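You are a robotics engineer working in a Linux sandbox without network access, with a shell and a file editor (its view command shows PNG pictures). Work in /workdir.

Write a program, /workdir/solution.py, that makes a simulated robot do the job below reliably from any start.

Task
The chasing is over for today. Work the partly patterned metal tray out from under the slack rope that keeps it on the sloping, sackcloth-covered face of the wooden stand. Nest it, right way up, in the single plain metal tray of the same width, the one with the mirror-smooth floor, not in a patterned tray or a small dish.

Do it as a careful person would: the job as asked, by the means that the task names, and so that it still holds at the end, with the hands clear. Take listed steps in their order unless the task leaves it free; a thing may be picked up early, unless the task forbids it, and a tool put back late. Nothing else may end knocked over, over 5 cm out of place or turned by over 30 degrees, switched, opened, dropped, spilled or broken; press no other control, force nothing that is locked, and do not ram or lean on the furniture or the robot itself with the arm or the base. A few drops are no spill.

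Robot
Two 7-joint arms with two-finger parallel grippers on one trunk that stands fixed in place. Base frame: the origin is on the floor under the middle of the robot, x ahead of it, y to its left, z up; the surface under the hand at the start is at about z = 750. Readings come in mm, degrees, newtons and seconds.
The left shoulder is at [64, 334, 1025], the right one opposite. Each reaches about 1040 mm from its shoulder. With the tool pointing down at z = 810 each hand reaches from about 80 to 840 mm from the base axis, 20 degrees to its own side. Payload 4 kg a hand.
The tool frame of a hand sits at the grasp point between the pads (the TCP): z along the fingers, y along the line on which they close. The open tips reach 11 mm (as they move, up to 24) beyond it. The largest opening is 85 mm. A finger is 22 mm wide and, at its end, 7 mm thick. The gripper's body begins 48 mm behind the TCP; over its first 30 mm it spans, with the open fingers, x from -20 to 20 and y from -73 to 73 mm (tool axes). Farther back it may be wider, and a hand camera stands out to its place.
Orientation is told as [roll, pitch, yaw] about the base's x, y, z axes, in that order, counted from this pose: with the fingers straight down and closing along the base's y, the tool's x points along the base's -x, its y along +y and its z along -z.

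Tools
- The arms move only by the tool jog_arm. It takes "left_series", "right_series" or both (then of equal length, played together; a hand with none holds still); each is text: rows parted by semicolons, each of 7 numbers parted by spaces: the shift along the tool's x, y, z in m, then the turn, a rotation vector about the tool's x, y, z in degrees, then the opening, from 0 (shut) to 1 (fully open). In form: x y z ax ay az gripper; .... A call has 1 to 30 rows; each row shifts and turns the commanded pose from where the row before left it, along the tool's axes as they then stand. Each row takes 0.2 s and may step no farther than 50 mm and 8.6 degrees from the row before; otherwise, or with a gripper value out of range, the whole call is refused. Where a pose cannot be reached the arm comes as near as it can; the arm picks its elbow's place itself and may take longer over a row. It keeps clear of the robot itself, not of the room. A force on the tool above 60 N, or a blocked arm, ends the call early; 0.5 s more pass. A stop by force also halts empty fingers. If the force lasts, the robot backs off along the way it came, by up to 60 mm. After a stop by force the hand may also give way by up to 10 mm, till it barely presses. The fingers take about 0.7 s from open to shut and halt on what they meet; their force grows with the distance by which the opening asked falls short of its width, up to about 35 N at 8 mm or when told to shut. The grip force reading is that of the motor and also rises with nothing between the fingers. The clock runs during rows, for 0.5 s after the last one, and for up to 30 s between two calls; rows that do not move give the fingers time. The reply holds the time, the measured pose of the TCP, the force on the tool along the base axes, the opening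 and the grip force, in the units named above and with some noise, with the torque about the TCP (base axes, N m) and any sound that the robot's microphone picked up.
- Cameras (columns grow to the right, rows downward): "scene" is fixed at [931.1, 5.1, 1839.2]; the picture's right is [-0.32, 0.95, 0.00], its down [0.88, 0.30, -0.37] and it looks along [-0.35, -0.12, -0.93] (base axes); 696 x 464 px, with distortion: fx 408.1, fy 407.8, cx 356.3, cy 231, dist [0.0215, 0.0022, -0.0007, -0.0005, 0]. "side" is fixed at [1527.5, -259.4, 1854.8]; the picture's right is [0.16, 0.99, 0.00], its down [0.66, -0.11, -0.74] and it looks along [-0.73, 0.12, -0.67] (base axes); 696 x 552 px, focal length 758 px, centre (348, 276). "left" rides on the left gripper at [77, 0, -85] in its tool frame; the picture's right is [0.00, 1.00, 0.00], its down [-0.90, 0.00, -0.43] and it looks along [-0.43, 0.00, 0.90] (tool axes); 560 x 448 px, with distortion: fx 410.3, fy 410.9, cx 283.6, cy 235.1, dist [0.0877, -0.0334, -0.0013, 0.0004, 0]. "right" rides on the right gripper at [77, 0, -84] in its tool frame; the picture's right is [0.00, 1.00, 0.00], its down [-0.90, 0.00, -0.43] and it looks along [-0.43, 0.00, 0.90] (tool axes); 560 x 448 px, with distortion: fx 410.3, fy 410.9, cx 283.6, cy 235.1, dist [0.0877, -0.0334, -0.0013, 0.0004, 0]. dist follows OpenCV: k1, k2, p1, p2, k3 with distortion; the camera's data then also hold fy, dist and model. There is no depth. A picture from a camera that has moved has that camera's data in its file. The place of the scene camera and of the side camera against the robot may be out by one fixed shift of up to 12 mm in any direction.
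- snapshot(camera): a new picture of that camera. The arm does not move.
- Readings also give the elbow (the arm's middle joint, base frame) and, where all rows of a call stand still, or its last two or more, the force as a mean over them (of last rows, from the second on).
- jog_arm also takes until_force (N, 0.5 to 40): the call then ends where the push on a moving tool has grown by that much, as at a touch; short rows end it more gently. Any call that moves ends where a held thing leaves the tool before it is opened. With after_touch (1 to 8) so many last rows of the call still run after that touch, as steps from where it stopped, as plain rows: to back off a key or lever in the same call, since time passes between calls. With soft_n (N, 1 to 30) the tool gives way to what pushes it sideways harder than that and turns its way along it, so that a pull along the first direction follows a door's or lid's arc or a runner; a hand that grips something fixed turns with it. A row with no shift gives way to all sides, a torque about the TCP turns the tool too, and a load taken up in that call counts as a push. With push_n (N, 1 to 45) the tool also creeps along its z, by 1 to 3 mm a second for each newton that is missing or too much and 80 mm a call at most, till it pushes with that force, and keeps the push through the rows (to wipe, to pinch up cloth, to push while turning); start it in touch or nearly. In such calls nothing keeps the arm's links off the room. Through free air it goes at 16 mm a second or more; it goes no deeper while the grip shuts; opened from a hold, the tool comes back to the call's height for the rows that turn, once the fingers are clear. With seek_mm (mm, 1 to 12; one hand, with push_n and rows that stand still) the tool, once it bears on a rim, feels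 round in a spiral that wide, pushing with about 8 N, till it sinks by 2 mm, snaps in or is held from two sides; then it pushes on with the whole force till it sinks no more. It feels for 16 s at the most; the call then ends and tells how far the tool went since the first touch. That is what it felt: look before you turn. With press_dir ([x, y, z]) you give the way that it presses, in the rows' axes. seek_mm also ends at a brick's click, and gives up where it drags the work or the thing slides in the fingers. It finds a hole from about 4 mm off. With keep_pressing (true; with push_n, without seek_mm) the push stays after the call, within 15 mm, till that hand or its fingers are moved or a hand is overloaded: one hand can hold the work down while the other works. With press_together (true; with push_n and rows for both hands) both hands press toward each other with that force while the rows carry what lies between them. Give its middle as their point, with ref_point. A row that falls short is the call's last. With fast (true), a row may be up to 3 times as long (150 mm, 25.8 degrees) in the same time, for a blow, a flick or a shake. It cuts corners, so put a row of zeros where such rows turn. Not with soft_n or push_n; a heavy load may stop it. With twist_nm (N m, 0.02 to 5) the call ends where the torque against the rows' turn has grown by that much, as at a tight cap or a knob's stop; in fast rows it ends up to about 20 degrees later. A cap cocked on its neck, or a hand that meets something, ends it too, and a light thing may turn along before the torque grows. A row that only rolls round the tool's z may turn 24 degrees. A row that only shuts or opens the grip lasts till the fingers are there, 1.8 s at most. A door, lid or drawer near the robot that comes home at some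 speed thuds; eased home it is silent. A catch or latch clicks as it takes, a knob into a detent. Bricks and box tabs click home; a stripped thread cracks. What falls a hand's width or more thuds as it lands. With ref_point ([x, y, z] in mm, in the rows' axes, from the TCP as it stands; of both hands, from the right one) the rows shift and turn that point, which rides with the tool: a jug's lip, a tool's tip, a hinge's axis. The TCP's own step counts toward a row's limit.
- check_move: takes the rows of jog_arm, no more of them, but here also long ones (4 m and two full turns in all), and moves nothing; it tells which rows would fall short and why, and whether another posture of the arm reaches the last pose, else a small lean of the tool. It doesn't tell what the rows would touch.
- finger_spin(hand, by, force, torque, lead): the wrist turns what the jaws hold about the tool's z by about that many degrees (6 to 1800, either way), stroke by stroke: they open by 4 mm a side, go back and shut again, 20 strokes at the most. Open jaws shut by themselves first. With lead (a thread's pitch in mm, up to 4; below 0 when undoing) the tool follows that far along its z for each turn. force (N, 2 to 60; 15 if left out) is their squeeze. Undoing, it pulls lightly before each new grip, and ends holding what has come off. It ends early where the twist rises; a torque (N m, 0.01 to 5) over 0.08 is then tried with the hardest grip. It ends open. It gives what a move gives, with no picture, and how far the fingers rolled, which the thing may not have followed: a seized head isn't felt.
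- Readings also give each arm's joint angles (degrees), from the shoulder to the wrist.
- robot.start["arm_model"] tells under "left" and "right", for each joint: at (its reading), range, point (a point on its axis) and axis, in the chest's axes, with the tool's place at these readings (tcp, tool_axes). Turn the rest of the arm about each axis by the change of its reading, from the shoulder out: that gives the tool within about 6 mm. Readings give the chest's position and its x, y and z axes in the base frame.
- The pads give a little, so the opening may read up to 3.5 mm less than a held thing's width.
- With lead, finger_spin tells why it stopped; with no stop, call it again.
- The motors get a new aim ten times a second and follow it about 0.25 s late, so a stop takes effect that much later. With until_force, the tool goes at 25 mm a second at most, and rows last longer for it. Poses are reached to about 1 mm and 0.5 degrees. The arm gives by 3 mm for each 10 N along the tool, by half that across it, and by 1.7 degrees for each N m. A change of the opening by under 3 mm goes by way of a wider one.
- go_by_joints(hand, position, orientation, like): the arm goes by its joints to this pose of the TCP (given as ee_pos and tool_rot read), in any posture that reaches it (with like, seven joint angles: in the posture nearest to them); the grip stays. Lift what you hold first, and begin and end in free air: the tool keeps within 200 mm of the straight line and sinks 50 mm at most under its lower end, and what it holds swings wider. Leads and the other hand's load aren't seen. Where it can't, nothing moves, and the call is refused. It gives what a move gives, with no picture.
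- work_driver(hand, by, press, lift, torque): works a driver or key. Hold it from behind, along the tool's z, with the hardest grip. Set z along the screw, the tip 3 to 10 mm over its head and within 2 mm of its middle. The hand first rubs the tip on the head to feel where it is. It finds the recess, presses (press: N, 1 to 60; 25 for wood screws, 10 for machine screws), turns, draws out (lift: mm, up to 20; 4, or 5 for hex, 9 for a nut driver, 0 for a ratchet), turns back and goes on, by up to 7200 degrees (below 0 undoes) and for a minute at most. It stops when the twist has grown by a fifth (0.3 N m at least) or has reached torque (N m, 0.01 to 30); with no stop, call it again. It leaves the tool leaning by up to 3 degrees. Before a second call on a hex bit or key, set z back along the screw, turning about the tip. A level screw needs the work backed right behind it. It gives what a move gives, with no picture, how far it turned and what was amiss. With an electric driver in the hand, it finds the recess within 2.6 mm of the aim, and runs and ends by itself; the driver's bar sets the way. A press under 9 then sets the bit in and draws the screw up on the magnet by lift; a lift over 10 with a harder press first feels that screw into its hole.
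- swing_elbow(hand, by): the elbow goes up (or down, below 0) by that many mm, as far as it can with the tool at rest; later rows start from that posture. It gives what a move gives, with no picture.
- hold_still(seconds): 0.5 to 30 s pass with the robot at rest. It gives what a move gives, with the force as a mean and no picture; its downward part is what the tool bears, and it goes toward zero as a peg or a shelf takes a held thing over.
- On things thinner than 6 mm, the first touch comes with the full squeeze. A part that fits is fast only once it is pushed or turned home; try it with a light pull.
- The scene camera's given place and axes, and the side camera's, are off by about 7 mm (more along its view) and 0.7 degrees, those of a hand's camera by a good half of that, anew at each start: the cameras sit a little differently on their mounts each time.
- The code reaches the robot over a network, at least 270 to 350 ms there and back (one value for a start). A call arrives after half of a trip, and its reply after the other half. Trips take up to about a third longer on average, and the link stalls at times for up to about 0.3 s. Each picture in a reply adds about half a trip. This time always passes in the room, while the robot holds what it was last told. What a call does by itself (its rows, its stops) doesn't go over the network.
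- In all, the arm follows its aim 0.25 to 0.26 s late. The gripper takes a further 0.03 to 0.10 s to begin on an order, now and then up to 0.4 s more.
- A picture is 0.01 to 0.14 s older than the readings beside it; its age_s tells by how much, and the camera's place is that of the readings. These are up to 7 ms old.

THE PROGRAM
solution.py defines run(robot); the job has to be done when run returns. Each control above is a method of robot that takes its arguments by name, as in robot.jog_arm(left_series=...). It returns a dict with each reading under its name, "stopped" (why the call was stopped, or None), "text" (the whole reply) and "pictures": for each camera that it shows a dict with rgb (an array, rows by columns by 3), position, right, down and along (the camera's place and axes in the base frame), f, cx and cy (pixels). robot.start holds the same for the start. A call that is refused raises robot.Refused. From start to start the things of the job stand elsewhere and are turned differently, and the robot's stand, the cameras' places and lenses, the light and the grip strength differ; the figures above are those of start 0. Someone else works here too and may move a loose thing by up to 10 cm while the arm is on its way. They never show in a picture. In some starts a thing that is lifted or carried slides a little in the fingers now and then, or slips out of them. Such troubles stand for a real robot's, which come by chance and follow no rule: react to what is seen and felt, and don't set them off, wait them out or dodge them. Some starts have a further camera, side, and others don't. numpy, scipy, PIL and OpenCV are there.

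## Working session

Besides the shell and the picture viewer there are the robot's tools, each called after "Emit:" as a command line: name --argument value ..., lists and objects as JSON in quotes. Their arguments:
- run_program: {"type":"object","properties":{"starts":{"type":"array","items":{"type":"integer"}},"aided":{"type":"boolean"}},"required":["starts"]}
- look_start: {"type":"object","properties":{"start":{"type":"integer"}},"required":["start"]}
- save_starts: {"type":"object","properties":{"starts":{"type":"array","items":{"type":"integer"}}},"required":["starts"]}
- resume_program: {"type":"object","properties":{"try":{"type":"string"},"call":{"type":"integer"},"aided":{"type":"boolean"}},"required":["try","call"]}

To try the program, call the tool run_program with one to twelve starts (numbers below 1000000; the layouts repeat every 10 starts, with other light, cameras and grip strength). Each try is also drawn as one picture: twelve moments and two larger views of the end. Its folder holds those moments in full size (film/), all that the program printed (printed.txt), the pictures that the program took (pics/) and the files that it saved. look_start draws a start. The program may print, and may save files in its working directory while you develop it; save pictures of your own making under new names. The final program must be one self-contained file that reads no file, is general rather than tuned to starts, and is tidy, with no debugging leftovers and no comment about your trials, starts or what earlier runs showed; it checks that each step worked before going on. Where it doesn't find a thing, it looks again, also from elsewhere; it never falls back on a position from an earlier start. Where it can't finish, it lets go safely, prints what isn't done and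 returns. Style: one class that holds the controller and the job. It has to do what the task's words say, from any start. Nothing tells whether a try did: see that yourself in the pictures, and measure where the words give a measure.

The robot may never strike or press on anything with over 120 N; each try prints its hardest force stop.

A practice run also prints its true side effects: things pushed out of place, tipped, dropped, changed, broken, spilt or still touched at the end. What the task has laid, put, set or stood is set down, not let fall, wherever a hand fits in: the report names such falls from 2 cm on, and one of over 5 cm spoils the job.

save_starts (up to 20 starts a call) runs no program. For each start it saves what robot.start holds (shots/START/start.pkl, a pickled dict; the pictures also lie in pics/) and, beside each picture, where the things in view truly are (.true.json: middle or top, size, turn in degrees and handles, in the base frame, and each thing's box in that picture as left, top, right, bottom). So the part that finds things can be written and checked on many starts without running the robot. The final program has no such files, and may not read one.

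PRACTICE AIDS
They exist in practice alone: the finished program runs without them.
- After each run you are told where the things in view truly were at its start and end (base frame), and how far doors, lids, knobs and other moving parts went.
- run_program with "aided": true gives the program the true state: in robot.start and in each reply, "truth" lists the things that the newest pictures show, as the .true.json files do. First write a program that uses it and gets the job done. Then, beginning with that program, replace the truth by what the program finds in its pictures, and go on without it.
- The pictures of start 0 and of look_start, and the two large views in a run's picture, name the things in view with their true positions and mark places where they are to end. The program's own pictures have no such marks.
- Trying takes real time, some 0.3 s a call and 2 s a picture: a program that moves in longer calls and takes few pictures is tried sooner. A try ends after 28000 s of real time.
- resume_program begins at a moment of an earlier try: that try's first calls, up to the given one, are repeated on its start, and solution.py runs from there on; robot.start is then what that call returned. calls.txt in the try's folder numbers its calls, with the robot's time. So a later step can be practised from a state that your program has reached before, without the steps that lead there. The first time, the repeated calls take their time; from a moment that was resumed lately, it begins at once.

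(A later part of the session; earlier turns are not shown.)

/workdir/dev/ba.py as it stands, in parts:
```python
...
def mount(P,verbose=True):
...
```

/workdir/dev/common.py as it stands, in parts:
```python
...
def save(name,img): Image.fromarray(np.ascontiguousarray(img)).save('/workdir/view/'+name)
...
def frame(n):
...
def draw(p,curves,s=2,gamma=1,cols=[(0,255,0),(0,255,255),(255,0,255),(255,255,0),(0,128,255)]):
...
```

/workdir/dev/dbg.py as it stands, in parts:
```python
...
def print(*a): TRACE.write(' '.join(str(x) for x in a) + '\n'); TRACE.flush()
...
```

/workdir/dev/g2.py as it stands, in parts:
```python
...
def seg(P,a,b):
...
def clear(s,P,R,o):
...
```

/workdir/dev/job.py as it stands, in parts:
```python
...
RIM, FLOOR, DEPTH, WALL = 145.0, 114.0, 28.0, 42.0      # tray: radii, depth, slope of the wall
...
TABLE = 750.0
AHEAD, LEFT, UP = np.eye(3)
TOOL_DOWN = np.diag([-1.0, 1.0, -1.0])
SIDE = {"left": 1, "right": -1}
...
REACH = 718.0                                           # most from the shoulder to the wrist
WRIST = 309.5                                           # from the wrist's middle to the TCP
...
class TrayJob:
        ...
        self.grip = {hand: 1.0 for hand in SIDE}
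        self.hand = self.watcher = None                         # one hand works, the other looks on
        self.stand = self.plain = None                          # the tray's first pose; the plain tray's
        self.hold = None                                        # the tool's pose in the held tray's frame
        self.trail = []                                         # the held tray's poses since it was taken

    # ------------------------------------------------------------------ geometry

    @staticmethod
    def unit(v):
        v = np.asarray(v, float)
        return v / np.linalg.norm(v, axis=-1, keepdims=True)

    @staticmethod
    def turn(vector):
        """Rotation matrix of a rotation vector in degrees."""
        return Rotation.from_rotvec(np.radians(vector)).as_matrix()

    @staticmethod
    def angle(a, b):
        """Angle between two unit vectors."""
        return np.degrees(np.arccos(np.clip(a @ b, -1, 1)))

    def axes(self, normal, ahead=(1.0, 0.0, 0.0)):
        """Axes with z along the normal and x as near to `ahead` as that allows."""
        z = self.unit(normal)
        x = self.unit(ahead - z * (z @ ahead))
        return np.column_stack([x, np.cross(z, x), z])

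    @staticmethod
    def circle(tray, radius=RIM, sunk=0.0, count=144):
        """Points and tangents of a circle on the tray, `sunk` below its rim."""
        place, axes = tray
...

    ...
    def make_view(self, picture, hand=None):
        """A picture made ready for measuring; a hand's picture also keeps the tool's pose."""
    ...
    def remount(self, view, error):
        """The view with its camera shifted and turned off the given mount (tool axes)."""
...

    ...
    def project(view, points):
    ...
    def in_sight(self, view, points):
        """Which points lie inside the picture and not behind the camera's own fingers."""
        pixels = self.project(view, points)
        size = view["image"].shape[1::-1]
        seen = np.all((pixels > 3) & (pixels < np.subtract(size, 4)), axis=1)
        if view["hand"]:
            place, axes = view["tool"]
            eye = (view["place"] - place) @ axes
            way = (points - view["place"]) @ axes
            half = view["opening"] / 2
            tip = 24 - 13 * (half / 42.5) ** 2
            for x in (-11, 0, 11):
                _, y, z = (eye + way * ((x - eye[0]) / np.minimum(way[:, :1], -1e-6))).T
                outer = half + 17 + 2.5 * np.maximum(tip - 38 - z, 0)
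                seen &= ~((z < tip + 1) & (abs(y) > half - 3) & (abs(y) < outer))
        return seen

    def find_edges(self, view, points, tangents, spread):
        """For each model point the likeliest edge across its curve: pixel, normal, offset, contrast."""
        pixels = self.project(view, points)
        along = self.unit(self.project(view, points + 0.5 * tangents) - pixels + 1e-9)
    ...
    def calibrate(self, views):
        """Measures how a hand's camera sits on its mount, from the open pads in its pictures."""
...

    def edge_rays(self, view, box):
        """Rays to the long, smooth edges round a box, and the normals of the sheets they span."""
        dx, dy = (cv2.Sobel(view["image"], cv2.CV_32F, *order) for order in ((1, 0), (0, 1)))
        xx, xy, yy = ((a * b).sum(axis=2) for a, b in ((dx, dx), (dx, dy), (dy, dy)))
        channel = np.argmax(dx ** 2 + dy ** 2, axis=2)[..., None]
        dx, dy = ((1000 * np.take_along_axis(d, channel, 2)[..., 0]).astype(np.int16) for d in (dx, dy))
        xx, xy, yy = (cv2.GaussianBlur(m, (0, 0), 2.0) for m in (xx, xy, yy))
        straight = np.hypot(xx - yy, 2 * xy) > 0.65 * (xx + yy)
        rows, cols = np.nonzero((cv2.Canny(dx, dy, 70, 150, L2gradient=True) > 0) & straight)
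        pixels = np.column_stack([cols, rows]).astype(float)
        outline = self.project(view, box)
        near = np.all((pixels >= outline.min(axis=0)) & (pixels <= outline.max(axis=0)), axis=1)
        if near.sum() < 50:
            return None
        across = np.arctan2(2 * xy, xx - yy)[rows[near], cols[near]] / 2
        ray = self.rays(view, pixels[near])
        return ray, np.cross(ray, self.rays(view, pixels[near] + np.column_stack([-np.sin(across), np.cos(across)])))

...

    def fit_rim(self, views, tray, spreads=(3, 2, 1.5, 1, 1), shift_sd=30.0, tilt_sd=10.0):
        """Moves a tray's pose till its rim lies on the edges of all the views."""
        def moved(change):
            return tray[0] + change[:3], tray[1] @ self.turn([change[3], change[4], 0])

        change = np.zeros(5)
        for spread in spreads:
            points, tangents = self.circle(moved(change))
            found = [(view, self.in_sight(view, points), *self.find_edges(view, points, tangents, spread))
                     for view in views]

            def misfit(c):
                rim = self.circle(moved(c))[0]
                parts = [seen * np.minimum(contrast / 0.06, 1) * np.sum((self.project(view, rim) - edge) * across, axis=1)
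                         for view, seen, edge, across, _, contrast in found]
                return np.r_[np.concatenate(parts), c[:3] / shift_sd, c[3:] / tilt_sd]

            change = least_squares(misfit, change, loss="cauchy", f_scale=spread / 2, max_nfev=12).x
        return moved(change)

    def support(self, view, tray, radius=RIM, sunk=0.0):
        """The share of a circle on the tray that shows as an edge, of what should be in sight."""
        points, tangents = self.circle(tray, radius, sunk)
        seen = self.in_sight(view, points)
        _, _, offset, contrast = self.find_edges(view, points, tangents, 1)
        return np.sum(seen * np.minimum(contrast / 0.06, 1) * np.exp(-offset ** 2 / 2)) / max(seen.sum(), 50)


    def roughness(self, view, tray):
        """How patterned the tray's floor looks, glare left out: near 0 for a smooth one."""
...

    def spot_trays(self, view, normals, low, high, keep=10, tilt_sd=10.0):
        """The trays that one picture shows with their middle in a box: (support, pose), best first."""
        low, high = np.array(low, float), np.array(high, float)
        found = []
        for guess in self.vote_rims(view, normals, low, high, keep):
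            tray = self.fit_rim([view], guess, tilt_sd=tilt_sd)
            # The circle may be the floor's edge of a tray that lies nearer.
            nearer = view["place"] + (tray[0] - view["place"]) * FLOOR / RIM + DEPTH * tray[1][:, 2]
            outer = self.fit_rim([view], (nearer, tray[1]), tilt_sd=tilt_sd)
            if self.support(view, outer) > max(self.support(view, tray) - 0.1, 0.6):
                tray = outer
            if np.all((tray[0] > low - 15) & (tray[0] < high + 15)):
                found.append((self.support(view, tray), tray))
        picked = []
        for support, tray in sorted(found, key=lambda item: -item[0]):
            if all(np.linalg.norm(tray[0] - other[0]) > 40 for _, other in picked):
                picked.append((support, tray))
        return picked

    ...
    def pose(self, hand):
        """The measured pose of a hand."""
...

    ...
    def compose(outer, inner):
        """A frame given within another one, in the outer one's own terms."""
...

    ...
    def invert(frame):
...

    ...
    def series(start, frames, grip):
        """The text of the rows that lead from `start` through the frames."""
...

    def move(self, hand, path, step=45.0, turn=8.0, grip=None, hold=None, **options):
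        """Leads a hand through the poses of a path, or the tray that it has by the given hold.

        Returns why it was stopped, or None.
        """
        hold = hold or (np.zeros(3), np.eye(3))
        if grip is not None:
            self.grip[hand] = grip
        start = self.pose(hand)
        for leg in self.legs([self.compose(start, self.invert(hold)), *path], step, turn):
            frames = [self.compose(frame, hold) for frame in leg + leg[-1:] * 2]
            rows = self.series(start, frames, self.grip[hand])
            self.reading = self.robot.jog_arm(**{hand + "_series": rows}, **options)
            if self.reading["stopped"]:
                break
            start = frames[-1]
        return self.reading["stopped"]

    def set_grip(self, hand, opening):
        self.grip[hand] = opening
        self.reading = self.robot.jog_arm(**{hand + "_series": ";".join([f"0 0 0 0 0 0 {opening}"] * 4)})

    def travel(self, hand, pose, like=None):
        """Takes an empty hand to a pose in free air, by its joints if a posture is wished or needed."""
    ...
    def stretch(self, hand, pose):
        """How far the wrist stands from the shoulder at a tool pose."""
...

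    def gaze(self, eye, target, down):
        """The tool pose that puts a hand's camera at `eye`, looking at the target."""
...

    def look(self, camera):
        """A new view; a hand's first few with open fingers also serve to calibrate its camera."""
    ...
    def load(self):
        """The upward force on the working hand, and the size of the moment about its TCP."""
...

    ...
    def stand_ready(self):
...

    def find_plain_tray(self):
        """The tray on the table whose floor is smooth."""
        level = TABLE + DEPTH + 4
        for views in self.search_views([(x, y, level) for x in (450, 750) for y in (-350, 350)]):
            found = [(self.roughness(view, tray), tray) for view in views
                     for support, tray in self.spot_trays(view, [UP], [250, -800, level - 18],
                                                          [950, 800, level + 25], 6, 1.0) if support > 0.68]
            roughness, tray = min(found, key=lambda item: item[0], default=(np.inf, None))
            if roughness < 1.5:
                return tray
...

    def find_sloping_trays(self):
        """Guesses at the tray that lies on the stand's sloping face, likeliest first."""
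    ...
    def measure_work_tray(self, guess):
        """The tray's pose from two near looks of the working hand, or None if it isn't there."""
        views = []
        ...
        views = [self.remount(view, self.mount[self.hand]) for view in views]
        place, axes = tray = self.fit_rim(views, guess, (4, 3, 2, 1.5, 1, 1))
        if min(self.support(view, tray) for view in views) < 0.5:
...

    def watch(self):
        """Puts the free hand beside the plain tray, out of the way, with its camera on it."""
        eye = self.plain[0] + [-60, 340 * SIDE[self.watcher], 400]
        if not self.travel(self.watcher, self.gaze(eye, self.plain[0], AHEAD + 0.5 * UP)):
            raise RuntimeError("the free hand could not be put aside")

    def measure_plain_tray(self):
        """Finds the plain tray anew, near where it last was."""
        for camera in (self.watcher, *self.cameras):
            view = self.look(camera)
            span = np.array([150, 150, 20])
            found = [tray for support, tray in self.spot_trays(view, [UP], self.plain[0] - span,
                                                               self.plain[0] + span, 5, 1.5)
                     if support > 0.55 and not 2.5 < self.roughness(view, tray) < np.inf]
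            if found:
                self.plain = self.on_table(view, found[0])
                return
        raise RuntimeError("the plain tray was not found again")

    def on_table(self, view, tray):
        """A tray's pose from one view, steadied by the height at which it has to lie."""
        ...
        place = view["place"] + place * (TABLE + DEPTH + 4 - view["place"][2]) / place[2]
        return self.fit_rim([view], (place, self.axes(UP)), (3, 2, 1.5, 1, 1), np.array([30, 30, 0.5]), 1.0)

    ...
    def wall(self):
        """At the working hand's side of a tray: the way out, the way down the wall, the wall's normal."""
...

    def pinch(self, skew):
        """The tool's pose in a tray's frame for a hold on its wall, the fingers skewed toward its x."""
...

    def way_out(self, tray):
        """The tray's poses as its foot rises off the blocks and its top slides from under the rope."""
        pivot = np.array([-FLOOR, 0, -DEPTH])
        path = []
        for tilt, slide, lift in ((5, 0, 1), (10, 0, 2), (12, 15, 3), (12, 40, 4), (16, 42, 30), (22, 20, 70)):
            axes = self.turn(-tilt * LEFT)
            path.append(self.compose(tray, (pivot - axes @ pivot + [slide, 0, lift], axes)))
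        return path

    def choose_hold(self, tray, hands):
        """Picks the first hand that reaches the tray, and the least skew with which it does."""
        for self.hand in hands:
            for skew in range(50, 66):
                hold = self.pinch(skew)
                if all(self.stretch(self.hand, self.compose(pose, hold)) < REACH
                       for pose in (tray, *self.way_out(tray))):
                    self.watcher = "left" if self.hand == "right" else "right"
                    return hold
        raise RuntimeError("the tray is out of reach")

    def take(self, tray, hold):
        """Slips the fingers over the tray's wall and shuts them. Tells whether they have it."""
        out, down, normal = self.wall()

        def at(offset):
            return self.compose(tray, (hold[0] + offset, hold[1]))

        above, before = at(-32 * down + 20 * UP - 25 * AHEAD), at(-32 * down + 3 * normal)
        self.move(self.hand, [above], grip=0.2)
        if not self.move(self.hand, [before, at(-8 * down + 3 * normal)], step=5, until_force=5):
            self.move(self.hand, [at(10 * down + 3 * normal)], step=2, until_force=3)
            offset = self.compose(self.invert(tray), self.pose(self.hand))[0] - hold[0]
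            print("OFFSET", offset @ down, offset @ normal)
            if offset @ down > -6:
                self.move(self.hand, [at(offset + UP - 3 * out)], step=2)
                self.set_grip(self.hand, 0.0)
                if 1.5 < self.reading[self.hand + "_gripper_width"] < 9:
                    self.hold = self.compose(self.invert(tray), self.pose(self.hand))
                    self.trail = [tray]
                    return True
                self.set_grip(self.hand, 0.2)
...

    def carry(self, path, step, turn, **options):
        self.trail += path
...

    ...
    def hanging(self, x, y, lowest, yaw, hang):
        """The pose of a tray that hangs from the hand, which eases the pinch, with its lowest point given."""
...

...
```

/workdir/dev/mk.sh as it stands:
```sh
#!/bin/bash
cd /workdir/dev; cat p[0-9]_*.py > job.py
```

```bash
cd /workdir/dev; mkdir -p old1; cp p*.py old1/; python3 - <<'E'
import re
s=open('p3_move.py').read()
a=s.index('    @staticmethod\n    def legs'); b=s.index('    @staticmethod\n    def series')
s=s[:a]+'''    @staticmethod
    def legs(path, step, turn):
        """Cuts a path into legs of frames that set off and end gently, one frame for each row."""
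        places = np.array([place for place, _ in path])
        turns = Rotation.from_matrix([axes for _, axes in path])
        costs = np.maximum(np.linalg.norm(np.diff(places, axis=0), axis=1) / step,
                           np.degrees((turns[:-1].inv() * turns[1:]).magnitude()) / turn)
        marks = np.r_[0, np.cumsum(costs + 1e-6)]
        ends = np.linspace(0, marks[-1], int(marks[-1] // 28) + 2)
        for first, last in zip(ends, ends[1:]):
            rows = np.arange(1, np.ceil(last - first) + 3)
            speed = np.minimum(np.minimum(rows, rows[::-1]), 3)
            at = np.minimum(first + (last - first) * np.cumsum(speed) / speed.sum(), marks[-1])
            yield list(zip(np.column_stack([np.interp(at, marks, column) for column in places.T]),
                           Slerp(marks, turns)(at).as_matrix()))

'''+s[b:]
a=s.index('    def move('); b=s.index('    def set_grip')
s=s[:a]+'''    def move(self, hand, path, step=48.0, turn=8.0, grip=None, **options):
        """Leads a hand through the poses of a path. Returns why it was stopped, or None."""
        if grip is not None:
            self.grip[hand] = grip
        start = self.pose(hand)
        for frames in self.legs([start, *path], step, turn):
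            rows = self.series(start, frames, self.grip[hand])
            self.reading = self.robot.jog_arm(**{hand + "_series": rows}, **options)
            if self.reading["stopped"]:
                break
            start = frames[-1]
        return self.reading["stopped"]

'''+s[b:]
open('p3_move.py','w').write(s)

s=open('p2_vis.py').read()
a=s.index('    def fit_rim('); b=s.index('    def support(')
s=s[:a]+'''    def displace(self, tray, motion, pivot):
        """A tray's pose after a shift and a turn about a pivot, all in its own frame."""
        turn = self.turn(motion[3:])
        return self.compose(tray, (pivot - turn @ pivot + motion[:3], turn))

    def fit_rim(self, views, tray, ways=FREE, pivot=np.zeros(3), spreads=(3, 2, 1.5, 1, 1)):
        """Moves a tray's pose along the given ways till its rim lies on the edges of all the views."""
        change = np.zeros(len(ways))
        for spread in spreads:
            points, tangents = self.circle(self.displace(tray, change @ ways, pivot))
            found = [(view, self.in_sight(view, points), *self.find_edges(view, points, tangents, spread))
                     for view in views]

            def misfit(c):
                rim = self.circle(self.displace(tray, c @ ways, pivot))[0]
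                parts = [seen * np.minimum(contrast / 0.06, 1)
                         * np.sum((self.project(view, rim) - edge) * across, axis=1)
                         for view, seen, edge, across, _, contrast in found]
                return np.r_[np.concatenate(parts), c]

            change = least_squares(misfit, change, loss="cauchy", f_scale=spread / 2, max_nfev=12).x
        return self.displace(tray, change @ ways, pivot)

'''+s[b:]
s=s.replace("keep=10, tilt_sd=10.0):","keep=10, ways=FREE):").replace("guess, tilt_sd=tilt_sd)","guess, ways)").replace("tray[1]), tilt_sd=tilt_sd)","tray[1]), ways)")
s=s.replace("/ max(seen.sum(), 50)\n\n\n","/ max(seen.sum(), 50)\n\n")
a=s.index('    def edge_rays('); b=s.index('        pixels = np.column_stack([cols, rows])')
s=s[:a]+'''    @staticmethod
    def long_edges(view):
        """Marks the pixels on long, smooth edges, and gives the direction across the edge at each."""
        dx, dy = (cv2.Sobel(view["image"], cv2.CV_32F, *order) for order in ((1, 0), (0, 1)))
        xx, xy, yy = (cv2.GaussianBlur((a * b).sum(axis=2), (0, 0), 2.0) for a, b in ((dx, dx), (dx, dy), (dy, dy)))
        channel = np.argmax(dx ** 2 + dy ** 2, axis=2)[..., None]
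        dx, dy = ((1000 * np.take_along_axis(d, channel, 2)[..., 0]).astype(np.int16) for d in (dx, dy))
        straight = np.hypot(xx - yy, 2 * xy) > 0.65 * (xx + yy)
        return (cv2.Canny(dx, dy, 70, 150, L2gradient=True) > 0) & straight, np.arctan2(2 * xy, xx - yy) / 2

    def edge_rays(self, view, box):
        """Rays to the long edges round a box, and the normals of the sheets they span."""
        marked, across = self.long_edges(view)
        rows, cols = np.nonzero(marked)
'''+s[b:]
s=s.replace("across = np.arctan2(2 * xy, xx - yy)[rows[near], cols[near]] / 2","across = across[rows[near], cols[near]]")
s=s.replace('''        """Which points lie inside the picture and not behind the camera's own fingers."""''','''        """Which points lie inside the picture, behind neither the camera's own fingers nor a covering tray."""''')
s=s.replace('''                seen &= ~((z < tip + 1) & (abs(y) > half - 3) & (abs(y) < outer))
''','''                seen &= ~((z < tip + 1) & (abs(y) > half - 3) & (abs(y) < outer))
        if "cover" in view:
            place, axes = view["cover"]
            eye, way = (view["place"] - place) @ axes, (points - view["place"]) @ axes
            seen &= np.linalg.norm(eye - way * eye[2] / way[:, 2:], axis=1) > RIM + 8
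''')
open('p2_vis.py','w').write(s)
s=open('p0_head.py').read()
s=s.replace('''AHEAD, LEFT, UP = np.eye(3)
''','''HANG = 45.0                                             # a carried tray's tilt: it eases the pinch
AHEAD, LEFT, UP = np.eye(3)
FREE = np.diag([30, 30, 30, 10, 10, 0.0])[:5]           # likely shifts and tilts of a tray in a fit
LEVEL = np.diag([30, 30, 30, 1, 1, 0.0])[:5]
FLAT = np.diag([30, 30, 0, 0, 0, 0.0])[:2]
''')
open('p0_head.py','w').write(s)
s=open('p4_job.py').read()
s=s.replace("6, 1.0) if support","6, LEVEL) if support").replace("self.fit_rim(views, guess, (4, 3, 2, 1.5, 1, 1))","self.fit_rim(views, guess, spreads=(4, 3, 2, 1.5, 1, 1))").replace("span, 5, 1.5)","span, 5, LEVEL)")
s=s.replace("(place, self.axes(UP)), (3, 2, 1.5, 1, 1), np.array([30, 30, 0.5]), 1.0)","(place, self.axes(UP)), LEVEL[[0, 1, 3, 4]])")
s=s.replace('''    def carry(self''','''    def measure_hold(self, views):
        """The held tray's pose, after whatever it has slid, twisted and sagged between the pads."""
        out, down, normal = self.wall()
        first = self.compose(self.pose(self.hand), self.invert(self.hold))
        pivot = RIM * out + 12 * down
        ways = np.array([[*down, 0, 0, 0], [0, 0, 0, *normal], [0, 0, 0, *(SIDE[self.hand] * AHEAD)],
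                         [*normal, 0, 0, 0], [0, 0, 0, *down]])
        grid = np.mgrid[-4:29:4, -24:25:2, -3:28:1.5].reshape(3, -1).T
        motions = grid @ ways[:3]
        rim = self.circle((-pivot, np.eye(3)), count=48)[0]
        rims = first[0] + (rim @ self.turn(motions[:, 3:]).transpose(0, 2, 1) + pivot + motions[:, None, :3]) @ first[1].T
        score = 0
        for view in views:
            marked, across = self.long_edges(view)
            near = np.array([cv2.distanceTransform(np.uint8(~(marked & (abs(np.cos(across - k * np.pi / 8)) > 0.94))),
                                                   cv2.DIST_L2, 3) for k in range(8)])
            pixels = self.project(view, rims)
            along = np.roll(pixels, 1, axis=1) - np.roll(pixels, -1, axis=1)
            way = np.rint(np.arctan2(along[..., 0], -along[..., 1]) * 8 / np.pi).astype(int) % 8
            col, row = np.moveaxis(np.clip(np.rint(pixels).astype(int), 0, np.subtract(marked.shape[::-1], 1)), 2, 0)
            score = score + np.exp(-near[way, row, col] ** 2 / 32).mean(axis=1)
        found = []
        for _ in range(3):
            best = np.argmax(score)
            score[np.all(abs(grid - grid[best]) <= [8, 4, 3], axis=1)] = 0
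            tray = self.fit_rim(views, self.displace(first, motions[best], pivot),
                                ways * np.array([[3], [3], [3], [0.15], [0.3]]), pivot)
            found.append((np.mean([self.support(view, tray) for view in views]), tray))
        return max(found, key=lambda item: item[0])

    def carry(self''')
open('p4_job.py','w').write(s)
E
./mk.sh; cat > v5.py <<'E'
from common import *
from job import *
import time,sys
np.set_printoptions(precision=1,suppress=True,linewidth=220)
ims=[]
for run in ('007_start2','007_start1','007_start16','007_start4'):
    L=pickle.load(open(f'/workdir/runs/{run}/log.pkl','rb'))
    class Rb: start=L[0][2]
    J=TrayJob(Rb); J.hand='left' if run.endswith('t4') else 'right'
    for t,c,r in L:
        if c not in SIDE: continue
        J.reading=r; v=J.make_view(r['pictures'][c],c)
        if v['opening']>83 and len(J.open_views[c])<4:
            J.open_views[c].append(v); J.calibrate(J.open_views[c])
        v=J.remount(v,J.mount[c])
        w=r[J.hand+'_gripper_width']
        if not 1.5<w<9: continue
        T=[x for x in r['truth'] if x['name'].startswith('part')]
        skew={'007_start2':50,'007_start1':58,'007_start16':57,'007_start4':55}[run]
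        J.hold=J.pinch(skew)
        pred=J.compose(J.pose(J.hand),J.invert(J.hold))
        if not T or J.in_sight(v,J.circle(pred)[0]).mean()<.3: continue
        t0=time.time()
        f=[J.measure_hold([v])]
        print(run,t,c,'w',w,'%.2fs'%(time.time()-t0),'truth-pred',pred[1].T@(np.array(T[0]['centre'])-pred[0])+14*UP,T[0]['tilt'],[('%.2f'%s,pred[1].T@(tr[0]-14*tr[1][:,2]-T[0]['centre']),'%.1f'%J.angle(tr[1][:,2],UP)) for s,tr in f[:1]])
        p=dict(r['pictures'][c],position=v['place'],right=v['axes'][:,0],down=v['axes'][:,1],along=v['axes'][:,2])
        if c==J.hand: ims.append(draw(p,[J.circle(pred)[0]]+[J.circle(tr)[0] for s,tr in f[:1]],1,.8))
save('a.png',grid(ims,3))
E
python3 v5.py
```

```text
007_start2 24 do_job right w 5.0 0.22s truth-pred [ 0.5 -4.1 -8.8] 13 [('0.92', array([ 3.7,  5.8, -0.8]), '12.8')]
007_start2 26 do_job right w 4.3 0.21s truth-pred [ 0.6 -3.7 -7.4] 28 [('0.83', array([ 8. ,  9.6, -4.5]), '27.8')]
007_start2 31 do_job left w 3.8 0.22s truth-pred [ 1.2 -3.9 -4.4] 32 [('0.69', array([-2.3,  2.5, -3. ]), '33.8')]
007_start2 32 do_job right w 3.8 0.19s truth-pred [ 1.2 -3.9 -4.4] 32 [('0.80', array([1.1, 4. , 0.3]), '32.0')]
007_start2 34 do_job left w 3.8 0.17s truth-pred [ 1.9 -3.1 -4.5] 32 [('0.69', array([-2.2,  2. , -4.2]), '34.0')]
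007_start2 40 do_job left w 3.5 0.16s truth-pred [ 1.2 -3.6 -2.4] 3 [('0.62', array([1.1, 3. , 0.6]), '3.3')]
007_start1 25 do_job right w 4.0 0.27s truth-pred [ 5.   1.1 -8.5] 11 [('0.68', array([14.8, 10.4, -6.1]), '9.8')]
007_start1 27 do_job right w 4.0 0.20s truth-pred [ 4.8  1.3 -8. ] 27 [('0.52', array([ 23.9,  15.3, -14.7]), '28.4')]
007_start1 32 do_job left w 3.5 0.20s truth-pred [ 4.4  3.  -8.8] 32 [('0.77', array([-2. ,  1.8, -0.3]), '32.9')]
007_start1 33 do_job right w 3.5 0.19s truth-pred [ 4.4  3.  -8.8] 32 [('0.58', array([ 27.2,  21.3, -16.8]), '32.9')]
007_start1 35 do_job left w 3.5 0.18s truth-pred [ 4.   3.7 -7.1] 31 [('0.74', array([-1. ,  1.3, -0.7]), '31.6')]
007_start1 41 do_job left w 3.5 0.17s truth-pred [ 2.8  3.9 -8.1] 5 [('0.81', array([-1. ,  2. ,  0.6]), '5.3')]
007_start16 24 do_job right w 5.0 0.20s truth-pred [ 25.   -2.4 -68. ] 32 [('0.64', array([-14.8,  -2.9,  10.3]), '32.6')]
007_start4 25 do_job left w 4.8 0.20s truth-pred [ 38.5   2.  -20.1] 5 [('0.46', array([-21.6,  -6.1, -57.2]), '19.4')]
007_start4 27 do_job left w 7.4 0.29s truth-pred [ 50.6  12.1 -57.5] 49 [('0.34', array([-31.8,  -9.6,  -8.5]), '49.4')]
```

View /workdir/view/a.png

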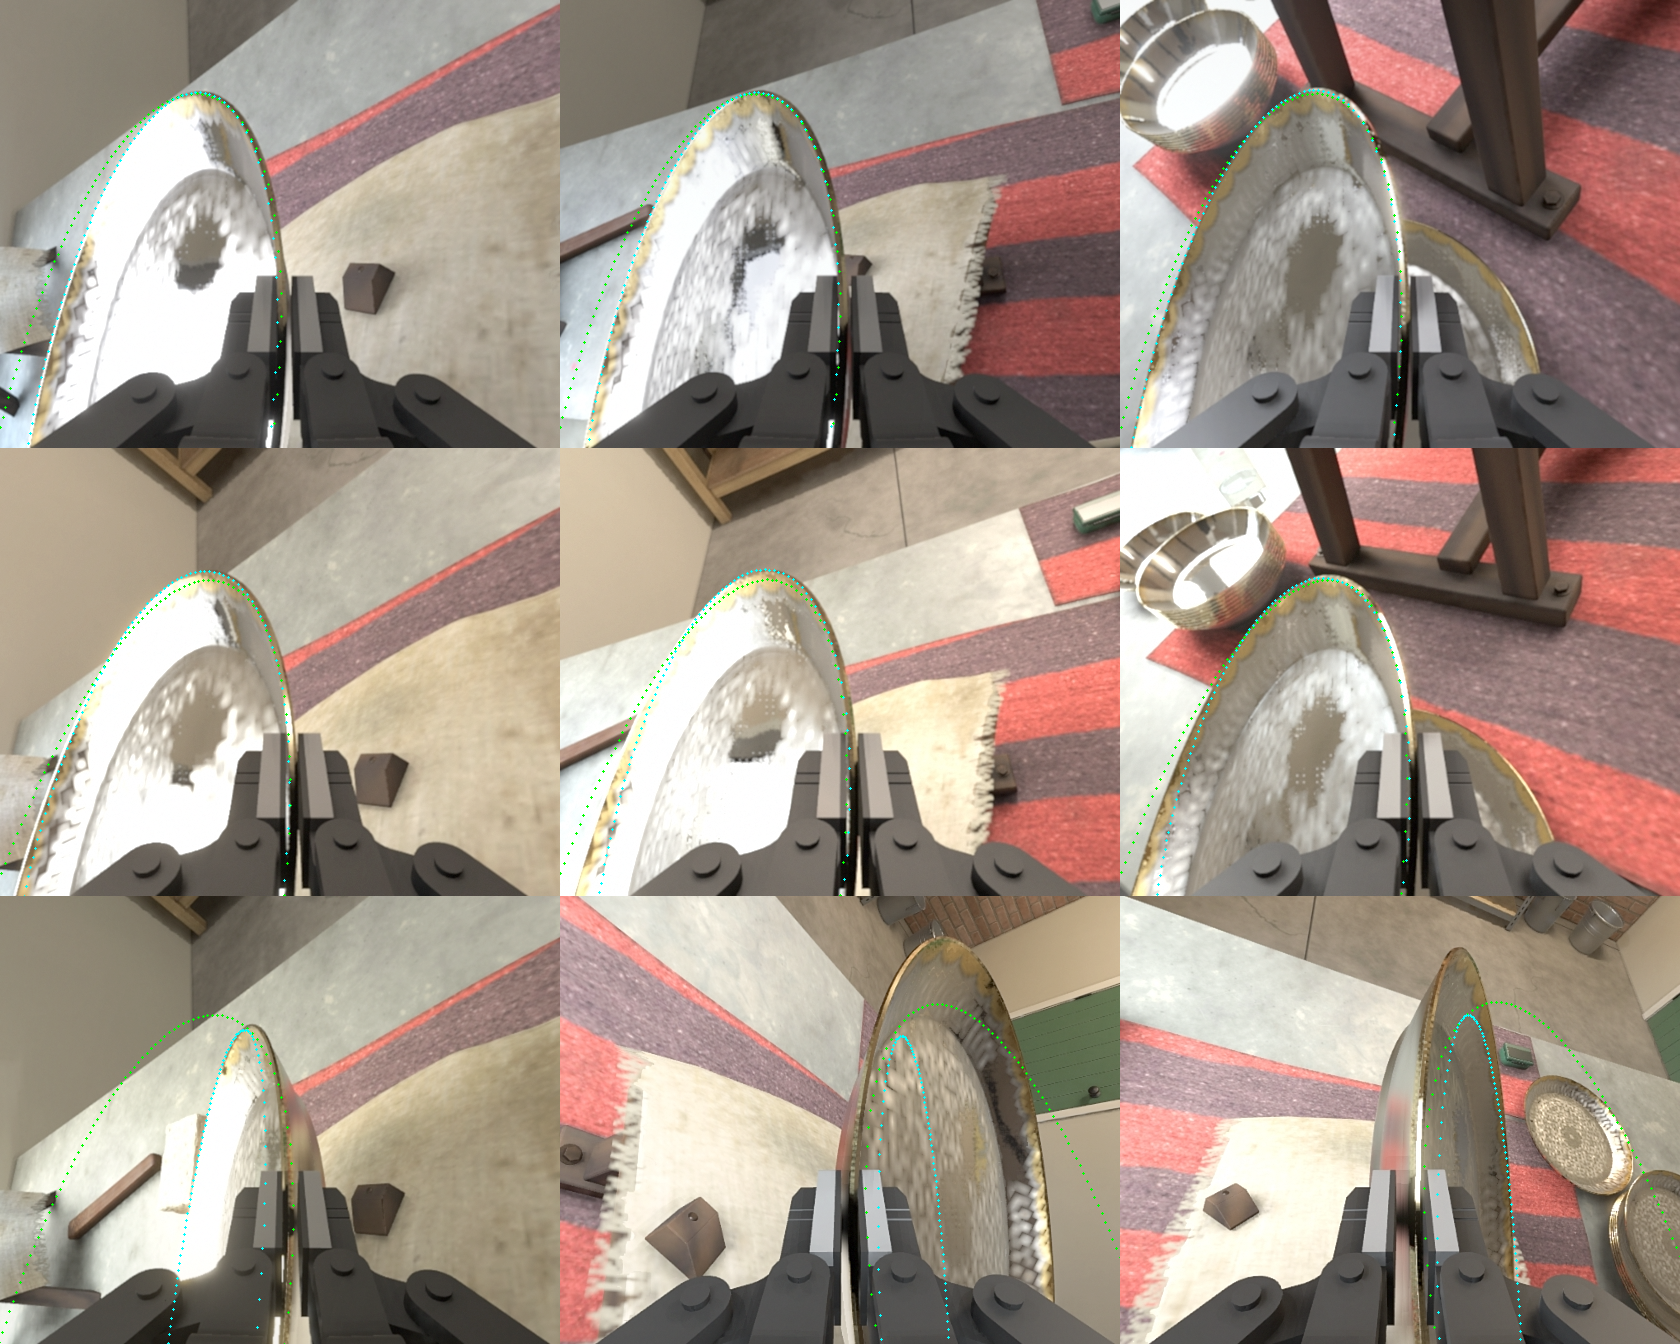

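```bash
cd /workdir/dev; cat > g6.py <<'E'
from kin import *
from job import *
import g2
np.set_printoptions(precision=0,suppress=True,linewidth=220)
class Rb: start=s0
class K(TrayJob):
    def way_out(self, tray, steps):
        out=self.wall()[0]; path=[]
        for pitch, roll, slide, gap in steps:
            frame=np.zeros(3), self.turn(-pitch*LEFT)@self.turn(SIDE[self.hand]*roll*AHEAD)
            shell=np.vstack([self.circle(frame)[0], self.circle(frame,FLOOR,DEPTH)[0]])
            place=np.array([slide-RIM-shell[:,0].min(),0,gap-DEPTH-shell[:,2].min()])
            path.append(self.compose(tray,(place,frame[1])))
        return path
J=K(Rb)
n=J.unit([.486,.123,.865])
steps=((5,0,0,1),(11,0,0,2),(14,0,18,3),(16,0,40,4),(20,12,42,6),(24,26,42,10),(28,40,40,18),(29,55,20,50))
for h,ys in (('right',[(887,-266),(887,-66),(887,34),(837,-16)]),('left',[(887,234)])):
  J.hand=h
  for x,y in ys:
    tray=np.array([x,y,1020.])+14*n,J.axes(n)
    for skew in range(50,66):
        hold=J.pinch(skew)
        if J.stretch(h,J.compose(tray,hold))<718: break
    P=[J.compose(p,hold) for p in J.way_out(tray,steps)]
    print(h,x,y,skew,[int(J.stretch(h,p)) for p in P])
    print('   rope',[int(g2.clear(SIDE[h],*J.compose(J.invert(tray),p),4)[0]) for p in P],'board',[int(g2.clear(SIDE[h],*J.compose(J.invert(tray),p),4)[2]) for p in P])
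  for p,t in zip(P,J.way_out(tray,steps)): print('     ',p[0]-tray[0],t[0]-tray[0], J.angle(t[1][:,2],UP).round(), (J.circle(t)[0]-tray[0])[:,2].min().round())
E
python3 g6.py
```

```text
right 887 -266 58 [700, 682, 685, 694, 705, 716, 726, 765]
   rope [6, 11, 9, 17, 51, 96, 132, 199] board [8, 16, 15, 14, 54, 106, 160, 231]
right 887 -66 54 [700, 681, 683, 692, 713, 740, 767, 826]
   rope [11, 16, 16, 26, 58, 103, 139, 206] board [9, 18, 22, 21, 61, 113, 166, 238]
right 887 34 57 [699, 680, 682, 690, 716, 748, 782, 847]
   rope [7, 13, 11, 19, 53, 98, 134, 201] board [8, 17, 16, 16, 56, 108, 161, 233]
right 837 -16 50 [675, 656, 658, 666, 692, 725, 759, 826]
   rope [16, 21, 23, 31, 64, 110, 146, 213] board [11, 21, 25, 28, 68, 120, 173, 245]
      [  -4. -138.   28.] [ 5.  1. 10.] 25.0 -52.0
      [   0. -136.   39.] [ 9.  3. 21.] 20.0 -28.0
      [  18. -137.   36.] [26.  3. 19.] 17.0 -23.0
      [  38. -138.   30.] [47.  2. 13.] 15.0 -25.0
      [  49. -130.   70.] [53.  4. 26.] 22.0 -28.0
      [  59. -113.  120.] [62.  6. 45.] 34.0 -37.0
      [ 67. -88. 170.] [74. 10. 69.] 48.0 -39.0
      [ 77. -51. 244.] [ 84.  17. 121.] 63.0 -9.0
left 887 234 55 [700, 682, 686, 695, 706, 718, 728, 769]
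   rope [19, 23, 26, 31, 68, 104, 138, 204] board [13, 26, 33, 35, 73, 117, 166, 236]
      [ -5. 139. -12.] [ 5.  1. 10.] 25.0 -52.0
      [ -1. 141.  -1.] [ 9.  3. 21.] 20.0 -28.0
      [ 17. 140.  -4.] [26.  3. 19.] 17.0 -23.0
      [ 37. 140. -10.] [47.  2. 13.] 15.0 -25.0
      [ 49. 144.  31.] [53.  4. 26.] 10.0 1.0
      [ 59. 141.  83.] [62.  6. 45.] 19.0 -1.0
      [ 67. 131. 138.] [74. 10. 69.] 32.0 -7.0
      [ 76. 117. 219.] [ 84.  17. 121.] 47.0 15.0
```

```bash
cd /workdir/dev; cat > g6.py <<'E'
from kin import *
from job import *
import g2
np.set_printoptions(precision=0,suppress=True,linewidth=220)
class Rb: start=s0
class K(TrayJob):
    def way_out(self, tray, steps):
        out=self.wall()[0]; path=[]
        for pitch, roll, slide, gap in steps:
            frame=np.zeros(3), self.turn(-pitch*LEFT)@self.turn(SIDE[self.hand]*roll*AHEAD)
            shell=np.vstack([self.circle(frame)[0], self.circle(frame,FLOOR,DEPTH)[0]])
            place=np.array([slide-RIM-shell[:,0].min(),0,gap-DEPTH-shell[:,2].min()])
            path.append(self.compose(tray,(place,frame[1])))
        return path
J=K(Rb)
n=J.unit([.486,.123,.865])
steps=((5,0,0,1),(11,0,0,2),(14,0,18,3),(16,0,40,4),(22,18,40,12))
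def clear(tray,p):
    q=J.compose(J.invert(tray),p); S=np.vstack([J.circle(q)[0],J.circle(q,FLOOR,DEPTH)[0],J.circle(q,130,14)[0]])
    rope=min(g2.seg(S,(-127,-92,2),(-127,92,2)).min()-4,g2.seg(S,(-121,92,-28),(-121,92,11)).min(),g2.seg(S,(-121,-92,-28),(-121,-92,11)).min())
    e=np.maximum(np.maximum(-250-S[:,0],0),np.maximum(S[:,1]-135,-160-S[:,1]))
    return int(rope), int(np.hypot(e,np.maximum(S[:,2]+28,0)).min())
for h,ys in (('right',[(887,-266,400,-375),(887,-66,442,-178),(887,-16,467,-286),(887,34,444,-185),(837,-16,440,-128),(837,-16,374,-240)]),('left',[(887,234,436,47)])):
  J.hand=h
  for x,y,px,py in ys:
    tray=np.array([x,y,1020.])+14*n,J.axes(n)
    for skew in range(50,66):
        hold=J.pinch(skew)
        if J.stretch(h,J.compose(tray,hold))<718: break
    x,y,z=tray[0]; a=py-y; back=min(px,x-410)
    T=J.way_out(tray,steps)+[J.hanging(x+10,y+.15*a,z+55,0,35),J.hanging(x-90,y+.5*a,z+100,0,50),J.hanging(x-230,y+.85*a,z+145,0,55),J.hanging(back,py,z+110,0,55),J.hanging(back,py,890,0,55)]
    P=[J.compose(p,hold) for p in T]
    D=[f for leg in J.legs([tray]+T,10,2) for f in leg]
    C=np.array([clear(tray,p) for p in D[len(list(J.legs([tray]+T[:5],10,2))[0])-2:]])
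    print(h,round(x),round(y),skew,[int(J.stretch(h,p)) for p in P],[clear(tray,p) for p in T[3:]],C.min(axis=0),[len(l) for l in J.legs(P[4:],48,8)])
E
python3 g6.py
```

```text
right 894 -264 58 [700, 682, 685, 694, 711, 696, 680, 643, 525, 287] [(19, 3), (19, 12), (28, 61), (37, 49), (100, 45), (267, 147), (239, 25)] [ 9 11] [22]
right 894 -64 54 [700, 681, 683, 692, 726, 714, 708, 667, 548, 314] [(19, 3), (19, 12), (28, 61), (37, 49), (99, 44), (229, 111), (200, 0)] [9 0] [21]
right 894 -14 55 [699, 680, 682, 691, 729, 713, 698, 653, 542, 307] [(19, 4), (19, 12), (25, 58), (25, 40), (119, 25), (253, 82), (254, 10)] [ 8 10] [22]
right 894 36 57 [699, 680, 682, 690, 731, 715, 701, 652, 532, 296] [(19, 3), (19, 12), (26, 59), (29, 43), (99, 31), (249, 101), (239, 0)] [8 0] [22]
right 844 -14 50 [675, 656, 658, 666, 708, 703, 707, 675, 577, 349] [(19, 4), (19, 12), (28, 61), (37, 49), (99, 44), (193, 79), (161, 0)] [9 0] [21]
right 844 -14 50 [675, 656, 658, 666, 708, 700, 696, 659, 550, 302] [(19, 4), (19, 12), (26, 59), (29, 42), (100, 31), (268, 118), (257, 2)] [8 2] [22]
left 894 236 55 [700, 682, 686, 695, 712, 704, 699, 681, 578, 366] [(19, 3), (19, 12), (9, 41), (66, 34), (147, 58), (268, 105), (217, 11)] [ 0 11] [23]
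```

```bash
cd /workdir/dev; sed -i 's/^steps=.*/steps=((5,0,0,1),(11,0,0,2),(14,0,18,3),(16,0,46,4),(21,11,46,22),(27,20,25,58))/; s/\[J.hanging(x+10,y+.15\*a,z+55,0,35),J.hanging(x-90,y+.5\*a,z+100,0,50),J.hanging(x-230,y+.85\*a,z+145,0,55),J.hanging(back,py,z+110,0,55),J.hanging(back,py,890,0,55)\]/[J.hanging(x-80,y+.4*a,z+115,0,42),J.hanging(x-230,y+.85*a,z+165,0,55),J.hanging(back,py,z+130,0,55)]/' g6.py; python3 g6.py
```

```text
right 894 -264 58 [700, 682, 685, 698, 713, 719, 680, 660, 544] [(25, 3), (26, 21), (39, 57), (51, 67), (118, 64), (276, 157)] [26 24] [18]
right 894 -64 54 [700, 681, 683, 696, 721, 738, 701, 684, 568] [(25, 4), (26, 21), (39, 57), (51, 67), (117, 64), (239, 123)] [26 24] [17]
right 894 -14 55 [699, 680, 682, 695, 722, 741, 694, 671, 562] [(25, 4), (26, 22), (39, 58), (42, 59), (133, 45), (260, 91)] [25 24] [17]
right 894 36 57 [699, 680, 682, 694, 723, 744, 695, 669, 551] [(25, 3), (26, 21), (39, 57), (45, 61), (115, 51), (256, 112)] [26 24] [17]
right 844 -14 50 [675, 656, 658, 670, 700, 721, 697, 692, 596] [(25, 4), (26, 22), (39, 58), (51, 67), (117, 64), (204, 93)] [26 27] [16]
right 844 -14 50 [675, 656, 658, 670, 700, 721, 689, 677, 570] [(25, 4), (26, 22), (39, 58), (44, 61), (116, 51), (275, 128)] [26 27] [18]
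left 894 236 55 [700, 682, 686, 699, 714, 719, 690, 697, 596] [(25, 3), (26, 22), (39, 57), (66, 45), (162, 68), (278, 115)] [16 23] [19]
```

```bash
cd /workdir/dev; sed -i 's/^steps=.*/steps=((5,0,0,1),(11,0,0,2),(14,0,18,3),(16,0,46,4),(23,10,44,24),(31,17,10,55))/' g6.py; python3 g6.py
```

```text
right 894 -264 58 [700, 682, 685, 698, 704, 686, 680, 660, 544] [(25, 3), (24, 23), (27, 54), (51, 67), (118, 64), (276, 157)] [20 24] [17]
right 894 -64 54 [700, 681, 683, 696, 711, 700, 701, 684, 568] [(25, 4), (24, 23), (27, 55), (51, 67), (117, 64), (239, 123)] [20 27] [17]
right 894 -14 55 [699, 680, 682, 695, 711, 703, 694, 671, 562] [(25, 4), (24, 24), (27, 55), (42, 59), (133, 45), (260, 91)] [20 24] [17]
right 894 36 57 [699, 680, 682, 694, 712, 706, 695, 669, 551] [(25, 3), (24, 23), (27, 54), (45, 61), (115, 51), (256, 112)] [20 28] [17]
right 844 -14 50 [675, 656, 658, 670, 689, 682, 697, 692, 596] [(25, 4), (24, 24), (27, 55), (51, 67), (117, 64), (204, 93)] [20 26] [16]
right 844 -14 50 [675, 656, 658, 670, 689, 682, 689, 677, 570] [(25, 4), (24, 24), (27, 55), (44, 61), (116, 51), (275, 128)] [20 26] [18]
left 894 236 55 [700, 682, 686, 699, 705, 685, 690, 697, 596] [(25, 3), (24, 23), (27, 55), (66, 45), (162, 68), (278, 115)] [15 27] [19]
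```

```bash
cd /workdir/dev; python3 - <<'E'
s=open('p4_job.py').read()
a=s.index('    def measure_plain_tray('); b=s.index('    def on_table(')
s=s[:a]+'''    def measure_plain_tray(self):
        """Finds the plain tray anew, near where it last was."""
        for camera in (self.watcher, *self.cameras):
            view = self.look(camera)
            span = np.array([150, 150, 20])
            found = [tray for support, tray in self.spot_trays(view, [UP], self.plain[0] - span,
                                                               self.plain[0] + span, 5, LEVEL)
                     if support > 0.55 and not 2.5 < self.roughness(view, tray) < np.inf]
            if found:
                self.plain = self.on_table(view, found[0])
                return
        raise RuntimeError("the plain tray was not found again")

'''+s[b:]
a=s.index('    def way_out('); b=s.index('    def measure_hold(')
s=s[:a]+'''    def way_out(self, tray):
        """The tray's poses as its foot rises off the blocks, its top slides from under the rope, and it lifts."""
        path = []
        for pitch, roll, slide, gap in ((5, 0, 0, 1), (11, 0, 0, 2), (14, 0, 18, 3), (16, 0, 46, 4),
                                        (23, 10, 44, 24), (31, 17, 15, 62)):
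            turned = np.zeros(3), self.turn(-pitch * LEFT) @ self.turn(SIDE[self.hand] * roll * AHEAD)
            top, _, lowest = np.vstack([self.circle(turned)[0], self.circle(turned, FLOOR, DEPTH)[0]]).min(axis=0)
            path.append(self.compose(tray, (np.array([slide - RIM - top, 0, gap - DEPTH - lowest]), turned[1])))
        return path

    def reachable(self, tray, offset=0.0):
        """The hold, shifted by an offset, with the least skew at which the working hand reaches it."""
        for skew in range(50, 76):
            place, axes = self.pinch(skew)
            pose = self.compose(tray, (place + offset, axes))
            if self.stretch(self.hand, pose) < REACH:
                break
        return skew, pose

    def choose_hand(self, tray):
        """Picks the hand on the plain tray's side, or the other if that one doesn't reach the stand."""
        for self.hand, self.watcher in sorted((("left", "right"), ("right", "left")),
                                              key=lambda hands: -SIDE[hands[0]] * self.plain[0][1]):
            if self.reachable(tray)[0] < 63:
                return
        raise RuntimeError("the tray is out of reach")

    def take(self, tray):
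        """Slips the fingers over the tray's wall and shuts them. Tells whether they have it."""
        out, down, normal = self.wall()
        hold = self.pinch(self.reachable(tray)[0])

        def at(offset):
            return self.compose(tray, (hold[0] + offset, hold[1]))

        above, before = (self.reachable(tray, -34 * down + lift * UP)[1] for lift in (25, 0))
        self.move(self.hand, [above], grip=0.2)
        if not self.move(self.hand, [before, self.reachable(tray, -18 * down + normal)[1]], 4, 2, until_force=5):
            self.move(self.hand, [at(-6 * down + 3 * normal), at(10 * down + 3 * normal)], 2, 1, until_force=3)
            offset = self.compose(self.invert(tray), self.pose(self.hand))[0] - hold[0]
            print("OFFSET", offset @ down, offset @ normal)
            if offset @ down > -6:
                self.move(self.hand, [at(offset + UP - 3 * out)], step=2)
                self.set_grip(self.hand, 0.0)
                if 1.5 < self.reading[self.hand + "_gripper_width"] < 9:
                    self.hold = self.compose(self.invert(tray), self.pose(self.hand))
                    self.trail = [tray]
                    return True
                self.set_grip(self.hand, 0.2)
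        self.move(self.hand, [before, above], step=10)
        self.set_grip(self.hand, 1.0)
        return False

'''+s[b:]
a=s.index('    def carry(')
s=s[:a]+'''    def carry(self, path, step=48.0, turn=8.0, **options):
        self.trail += path
        stopped = self.move(self.hand, [self.compose(tray, self.hold) for tray in path], step, turn, **options)
        if self.reading[self.hand + "_gripper_width"] < 1.5 or self.load()[1] < 0.03 and not options:
            print("LOST", self.reading["text"])
            self.robot.hold_still(seconds=1.5)
            for camera in self.cameras:
                self.look(camera)
            raise RuntimeError("lost")
        return stopped

    def hanging(self, x, y, lowest, yaw, hang):
        """The pose of a tray that hangs from the hand, with its lowest point given."""
        cos, sin = np.cos(np.radians(hang)), np.sin(np.radians(hang))
        axes = self.turn(yaw * UP) @ self.turn(SIDE[self.hand] * hang * AHEAD)
        return np.array([x, y, lowest + max(RIM * sin, FLOOR * sin + DEPTH * cos)]), axes

    def nesting_yaw(self):
        """The tray's turn at the plain tray that keeps the wrist clear of the shoulder."""
        for yaw in -SIDE[self.hand] * np.arange(-30, 85, 5):
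            tool = self.compose((self.plain[0], self.turn(yaw * UP)), self.hold)
            wrist = tool[0] - WRIST * tool[1][:, 2]
            if self.stretch(self.hand, tool) > 420 and wrist[0] > 280:
                break
        return yaw

    def landing(self, yaw, hang, lift=0.0):
        """The tray's pose on its way down, as if hinged just over the plain tray's far rim."""
        hinge = -RIM * self.wall()[0]
        axes = self.turn(SIDE[self.hand] * hang * AHEAD)
        nest = self.plain[0], self.axes(self.plain[1][:, 2], self.turn(yaw * UP)[:, 0])
        return self.compose(nest, (hinge - axes @ hinge + (5 + 0.15 * hang + lift) * UP, axes))

    # ------------------------------------------------------------------ the job

    def do_job(self):
        self.stand_ready()
        self.plain = self.find_plain_tray()
        for guess in self.find_sloping_trays():
            self.choose_hand((guess[0], self.axes(guess[1][:, 2])))
            self.stand = self.measure_work_tray(guess)
            if self.stand:
                break
        self.watch()
        self.measure_plain_tray()
        print("EST", self.stand[0] - 14 * self.stand[1][:, 2], self.plain[0] - 14 * UP)
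        if not self.take(self.stand):
            raise RuntimeError("no hold")
        x, y, z = self.stand[0]
        aside = self.plain[0][1] - y
        self.carry([*self.way_out(self.stand), self.hanging(x - 80, y + 0.4 * aside, z + 130, 0, 42)],
                   [8, 8, 8, 8, 20, 30, 40], [3, 3, 3, 3, 5, 6, 8])
        yaw = self.nesting_yaw()
        hover = self.landing(yaw, HANG, 100)
        back = min(hover[0][0], x - 410)
        self.carry([self.hanging(x - 230, y + 0.85 * aside, z + 170, 0, HANG),
                    self.hanging(back, hover[0][1], z + 130, yaw / 2, HANG),
                    (np.array([back, *hover[0][1:]]), hover[1])])
        view = self.look(self.watcher)
        support, tray = self.measure_hold([view])
        view["cover"] = tray
        plain = self.fit_rim([view], self.plain, FLAT)
        print("HOLD %.2f" % support, tray[0] - 14 * tray[1][:, 2], "%.1f" % self.angle(tray[1][:, 2], UP), "moved",
              self.compose(self.hold, self.compose(self.invert(self.pose(self.hand)), tray))[0],
              "PLAIN %.2f %d" % (self.support(view, plain), self.in_sight(view, self.circle(plain)[0]).sum()), plain[0] - self.plain[0])
        if support > 0.45:
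            self.hold = self.compose(self.invert(tray), self.pose(self.hand))
        if self.support(view, plain) < 0.5:
            self.carry([(tray[0] + 200 * UP, tray[1])])
            self.measure_plain_tray()
            print("MOVED", self.plain[0])
            yaw = self.nesting_yaw()
        sagged = self.hold
        normal = self.wall()[2]
        across = sagged[1][:, 1] * np.sign(sagged[1][:, 1] @ normal)
        self.hold = sagged[0], self.turn(np.degrees(np.cross(across, normal))) @ sagged[1]
        path = [self.compose(self.compose(self.landing(yaw, hang, lift), sagged), self.invert(self.hold)) for hang, lift in ((50, 60), (42, 8))]
        self.carry(path + [self.landing(yaw, hang) for hang in (30, 20, 9)], [35, 25, 20, 20, 15], 5)
        self.carry([self.landing(yaw, 0)], 4, 1, until_force=5)
        self.look(self.watcher)
        out, _, normal = (self.landing(yaw, 0)[1] @ v for v in self.wall())
        place, axes = self.pose(self.hand)
        self.move(self.hand, [(place + 4 * normal, axes)], step=2)
        self.set_grip(self.hand, 0.13)
        self.move(self.hand, [(place + 4 * normal + 35 * (out + 0.5 * UP), axes)], step=4)
        self.hold = None
        self.move(self.hand, [(place + 70 * out + 170 * UP, axes)], grip=1.0)
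        self.look(self.watcher)
        eye = self.plain[0] + [-30, 260 * SIDE[self.hand], 330]
        self.travel(self.hand, self.gaze(eye, self.plain[0], AHEAD + 0.5 * UP))
        self.look(self.hand)
'''
open('p4_job.py','w').write(s)
s=open('p0_head.py').read()
s=s.replace("HANG = 45.0","HANG = 55.0")
open('p0_head.py','w').write(s)
s=open('p4_job.py').read()
s=s.replace("self.gaze(eye, self.plain[0], AHEAD + 0.5 * UP)):\n            raise","self.gaze(eye, self.plain[0] + 90 * UP, AHEAD + 0.5 * UP)):\n            raise").replace("[-60, 340 * SIDE[self.watcher], 400]","[-60, 390 * SIDE[self.watcher], 430]")
open('p4_job.py','w').write(s)
s=open('p3_move.py').read()
s=s.replace("/ step,\n","/ np.array(step),\n").replace("magnitude()) / turn)","magnitude()) / np.array(turn))")
open('p3_move.py','w').write(s)
E
./mk.sh; cat job.py dbg.py > ../solution.py; python3 -c "import ast;ast.parse(open('/workdir/solution.py').read())"
```

```text
(no output)
```

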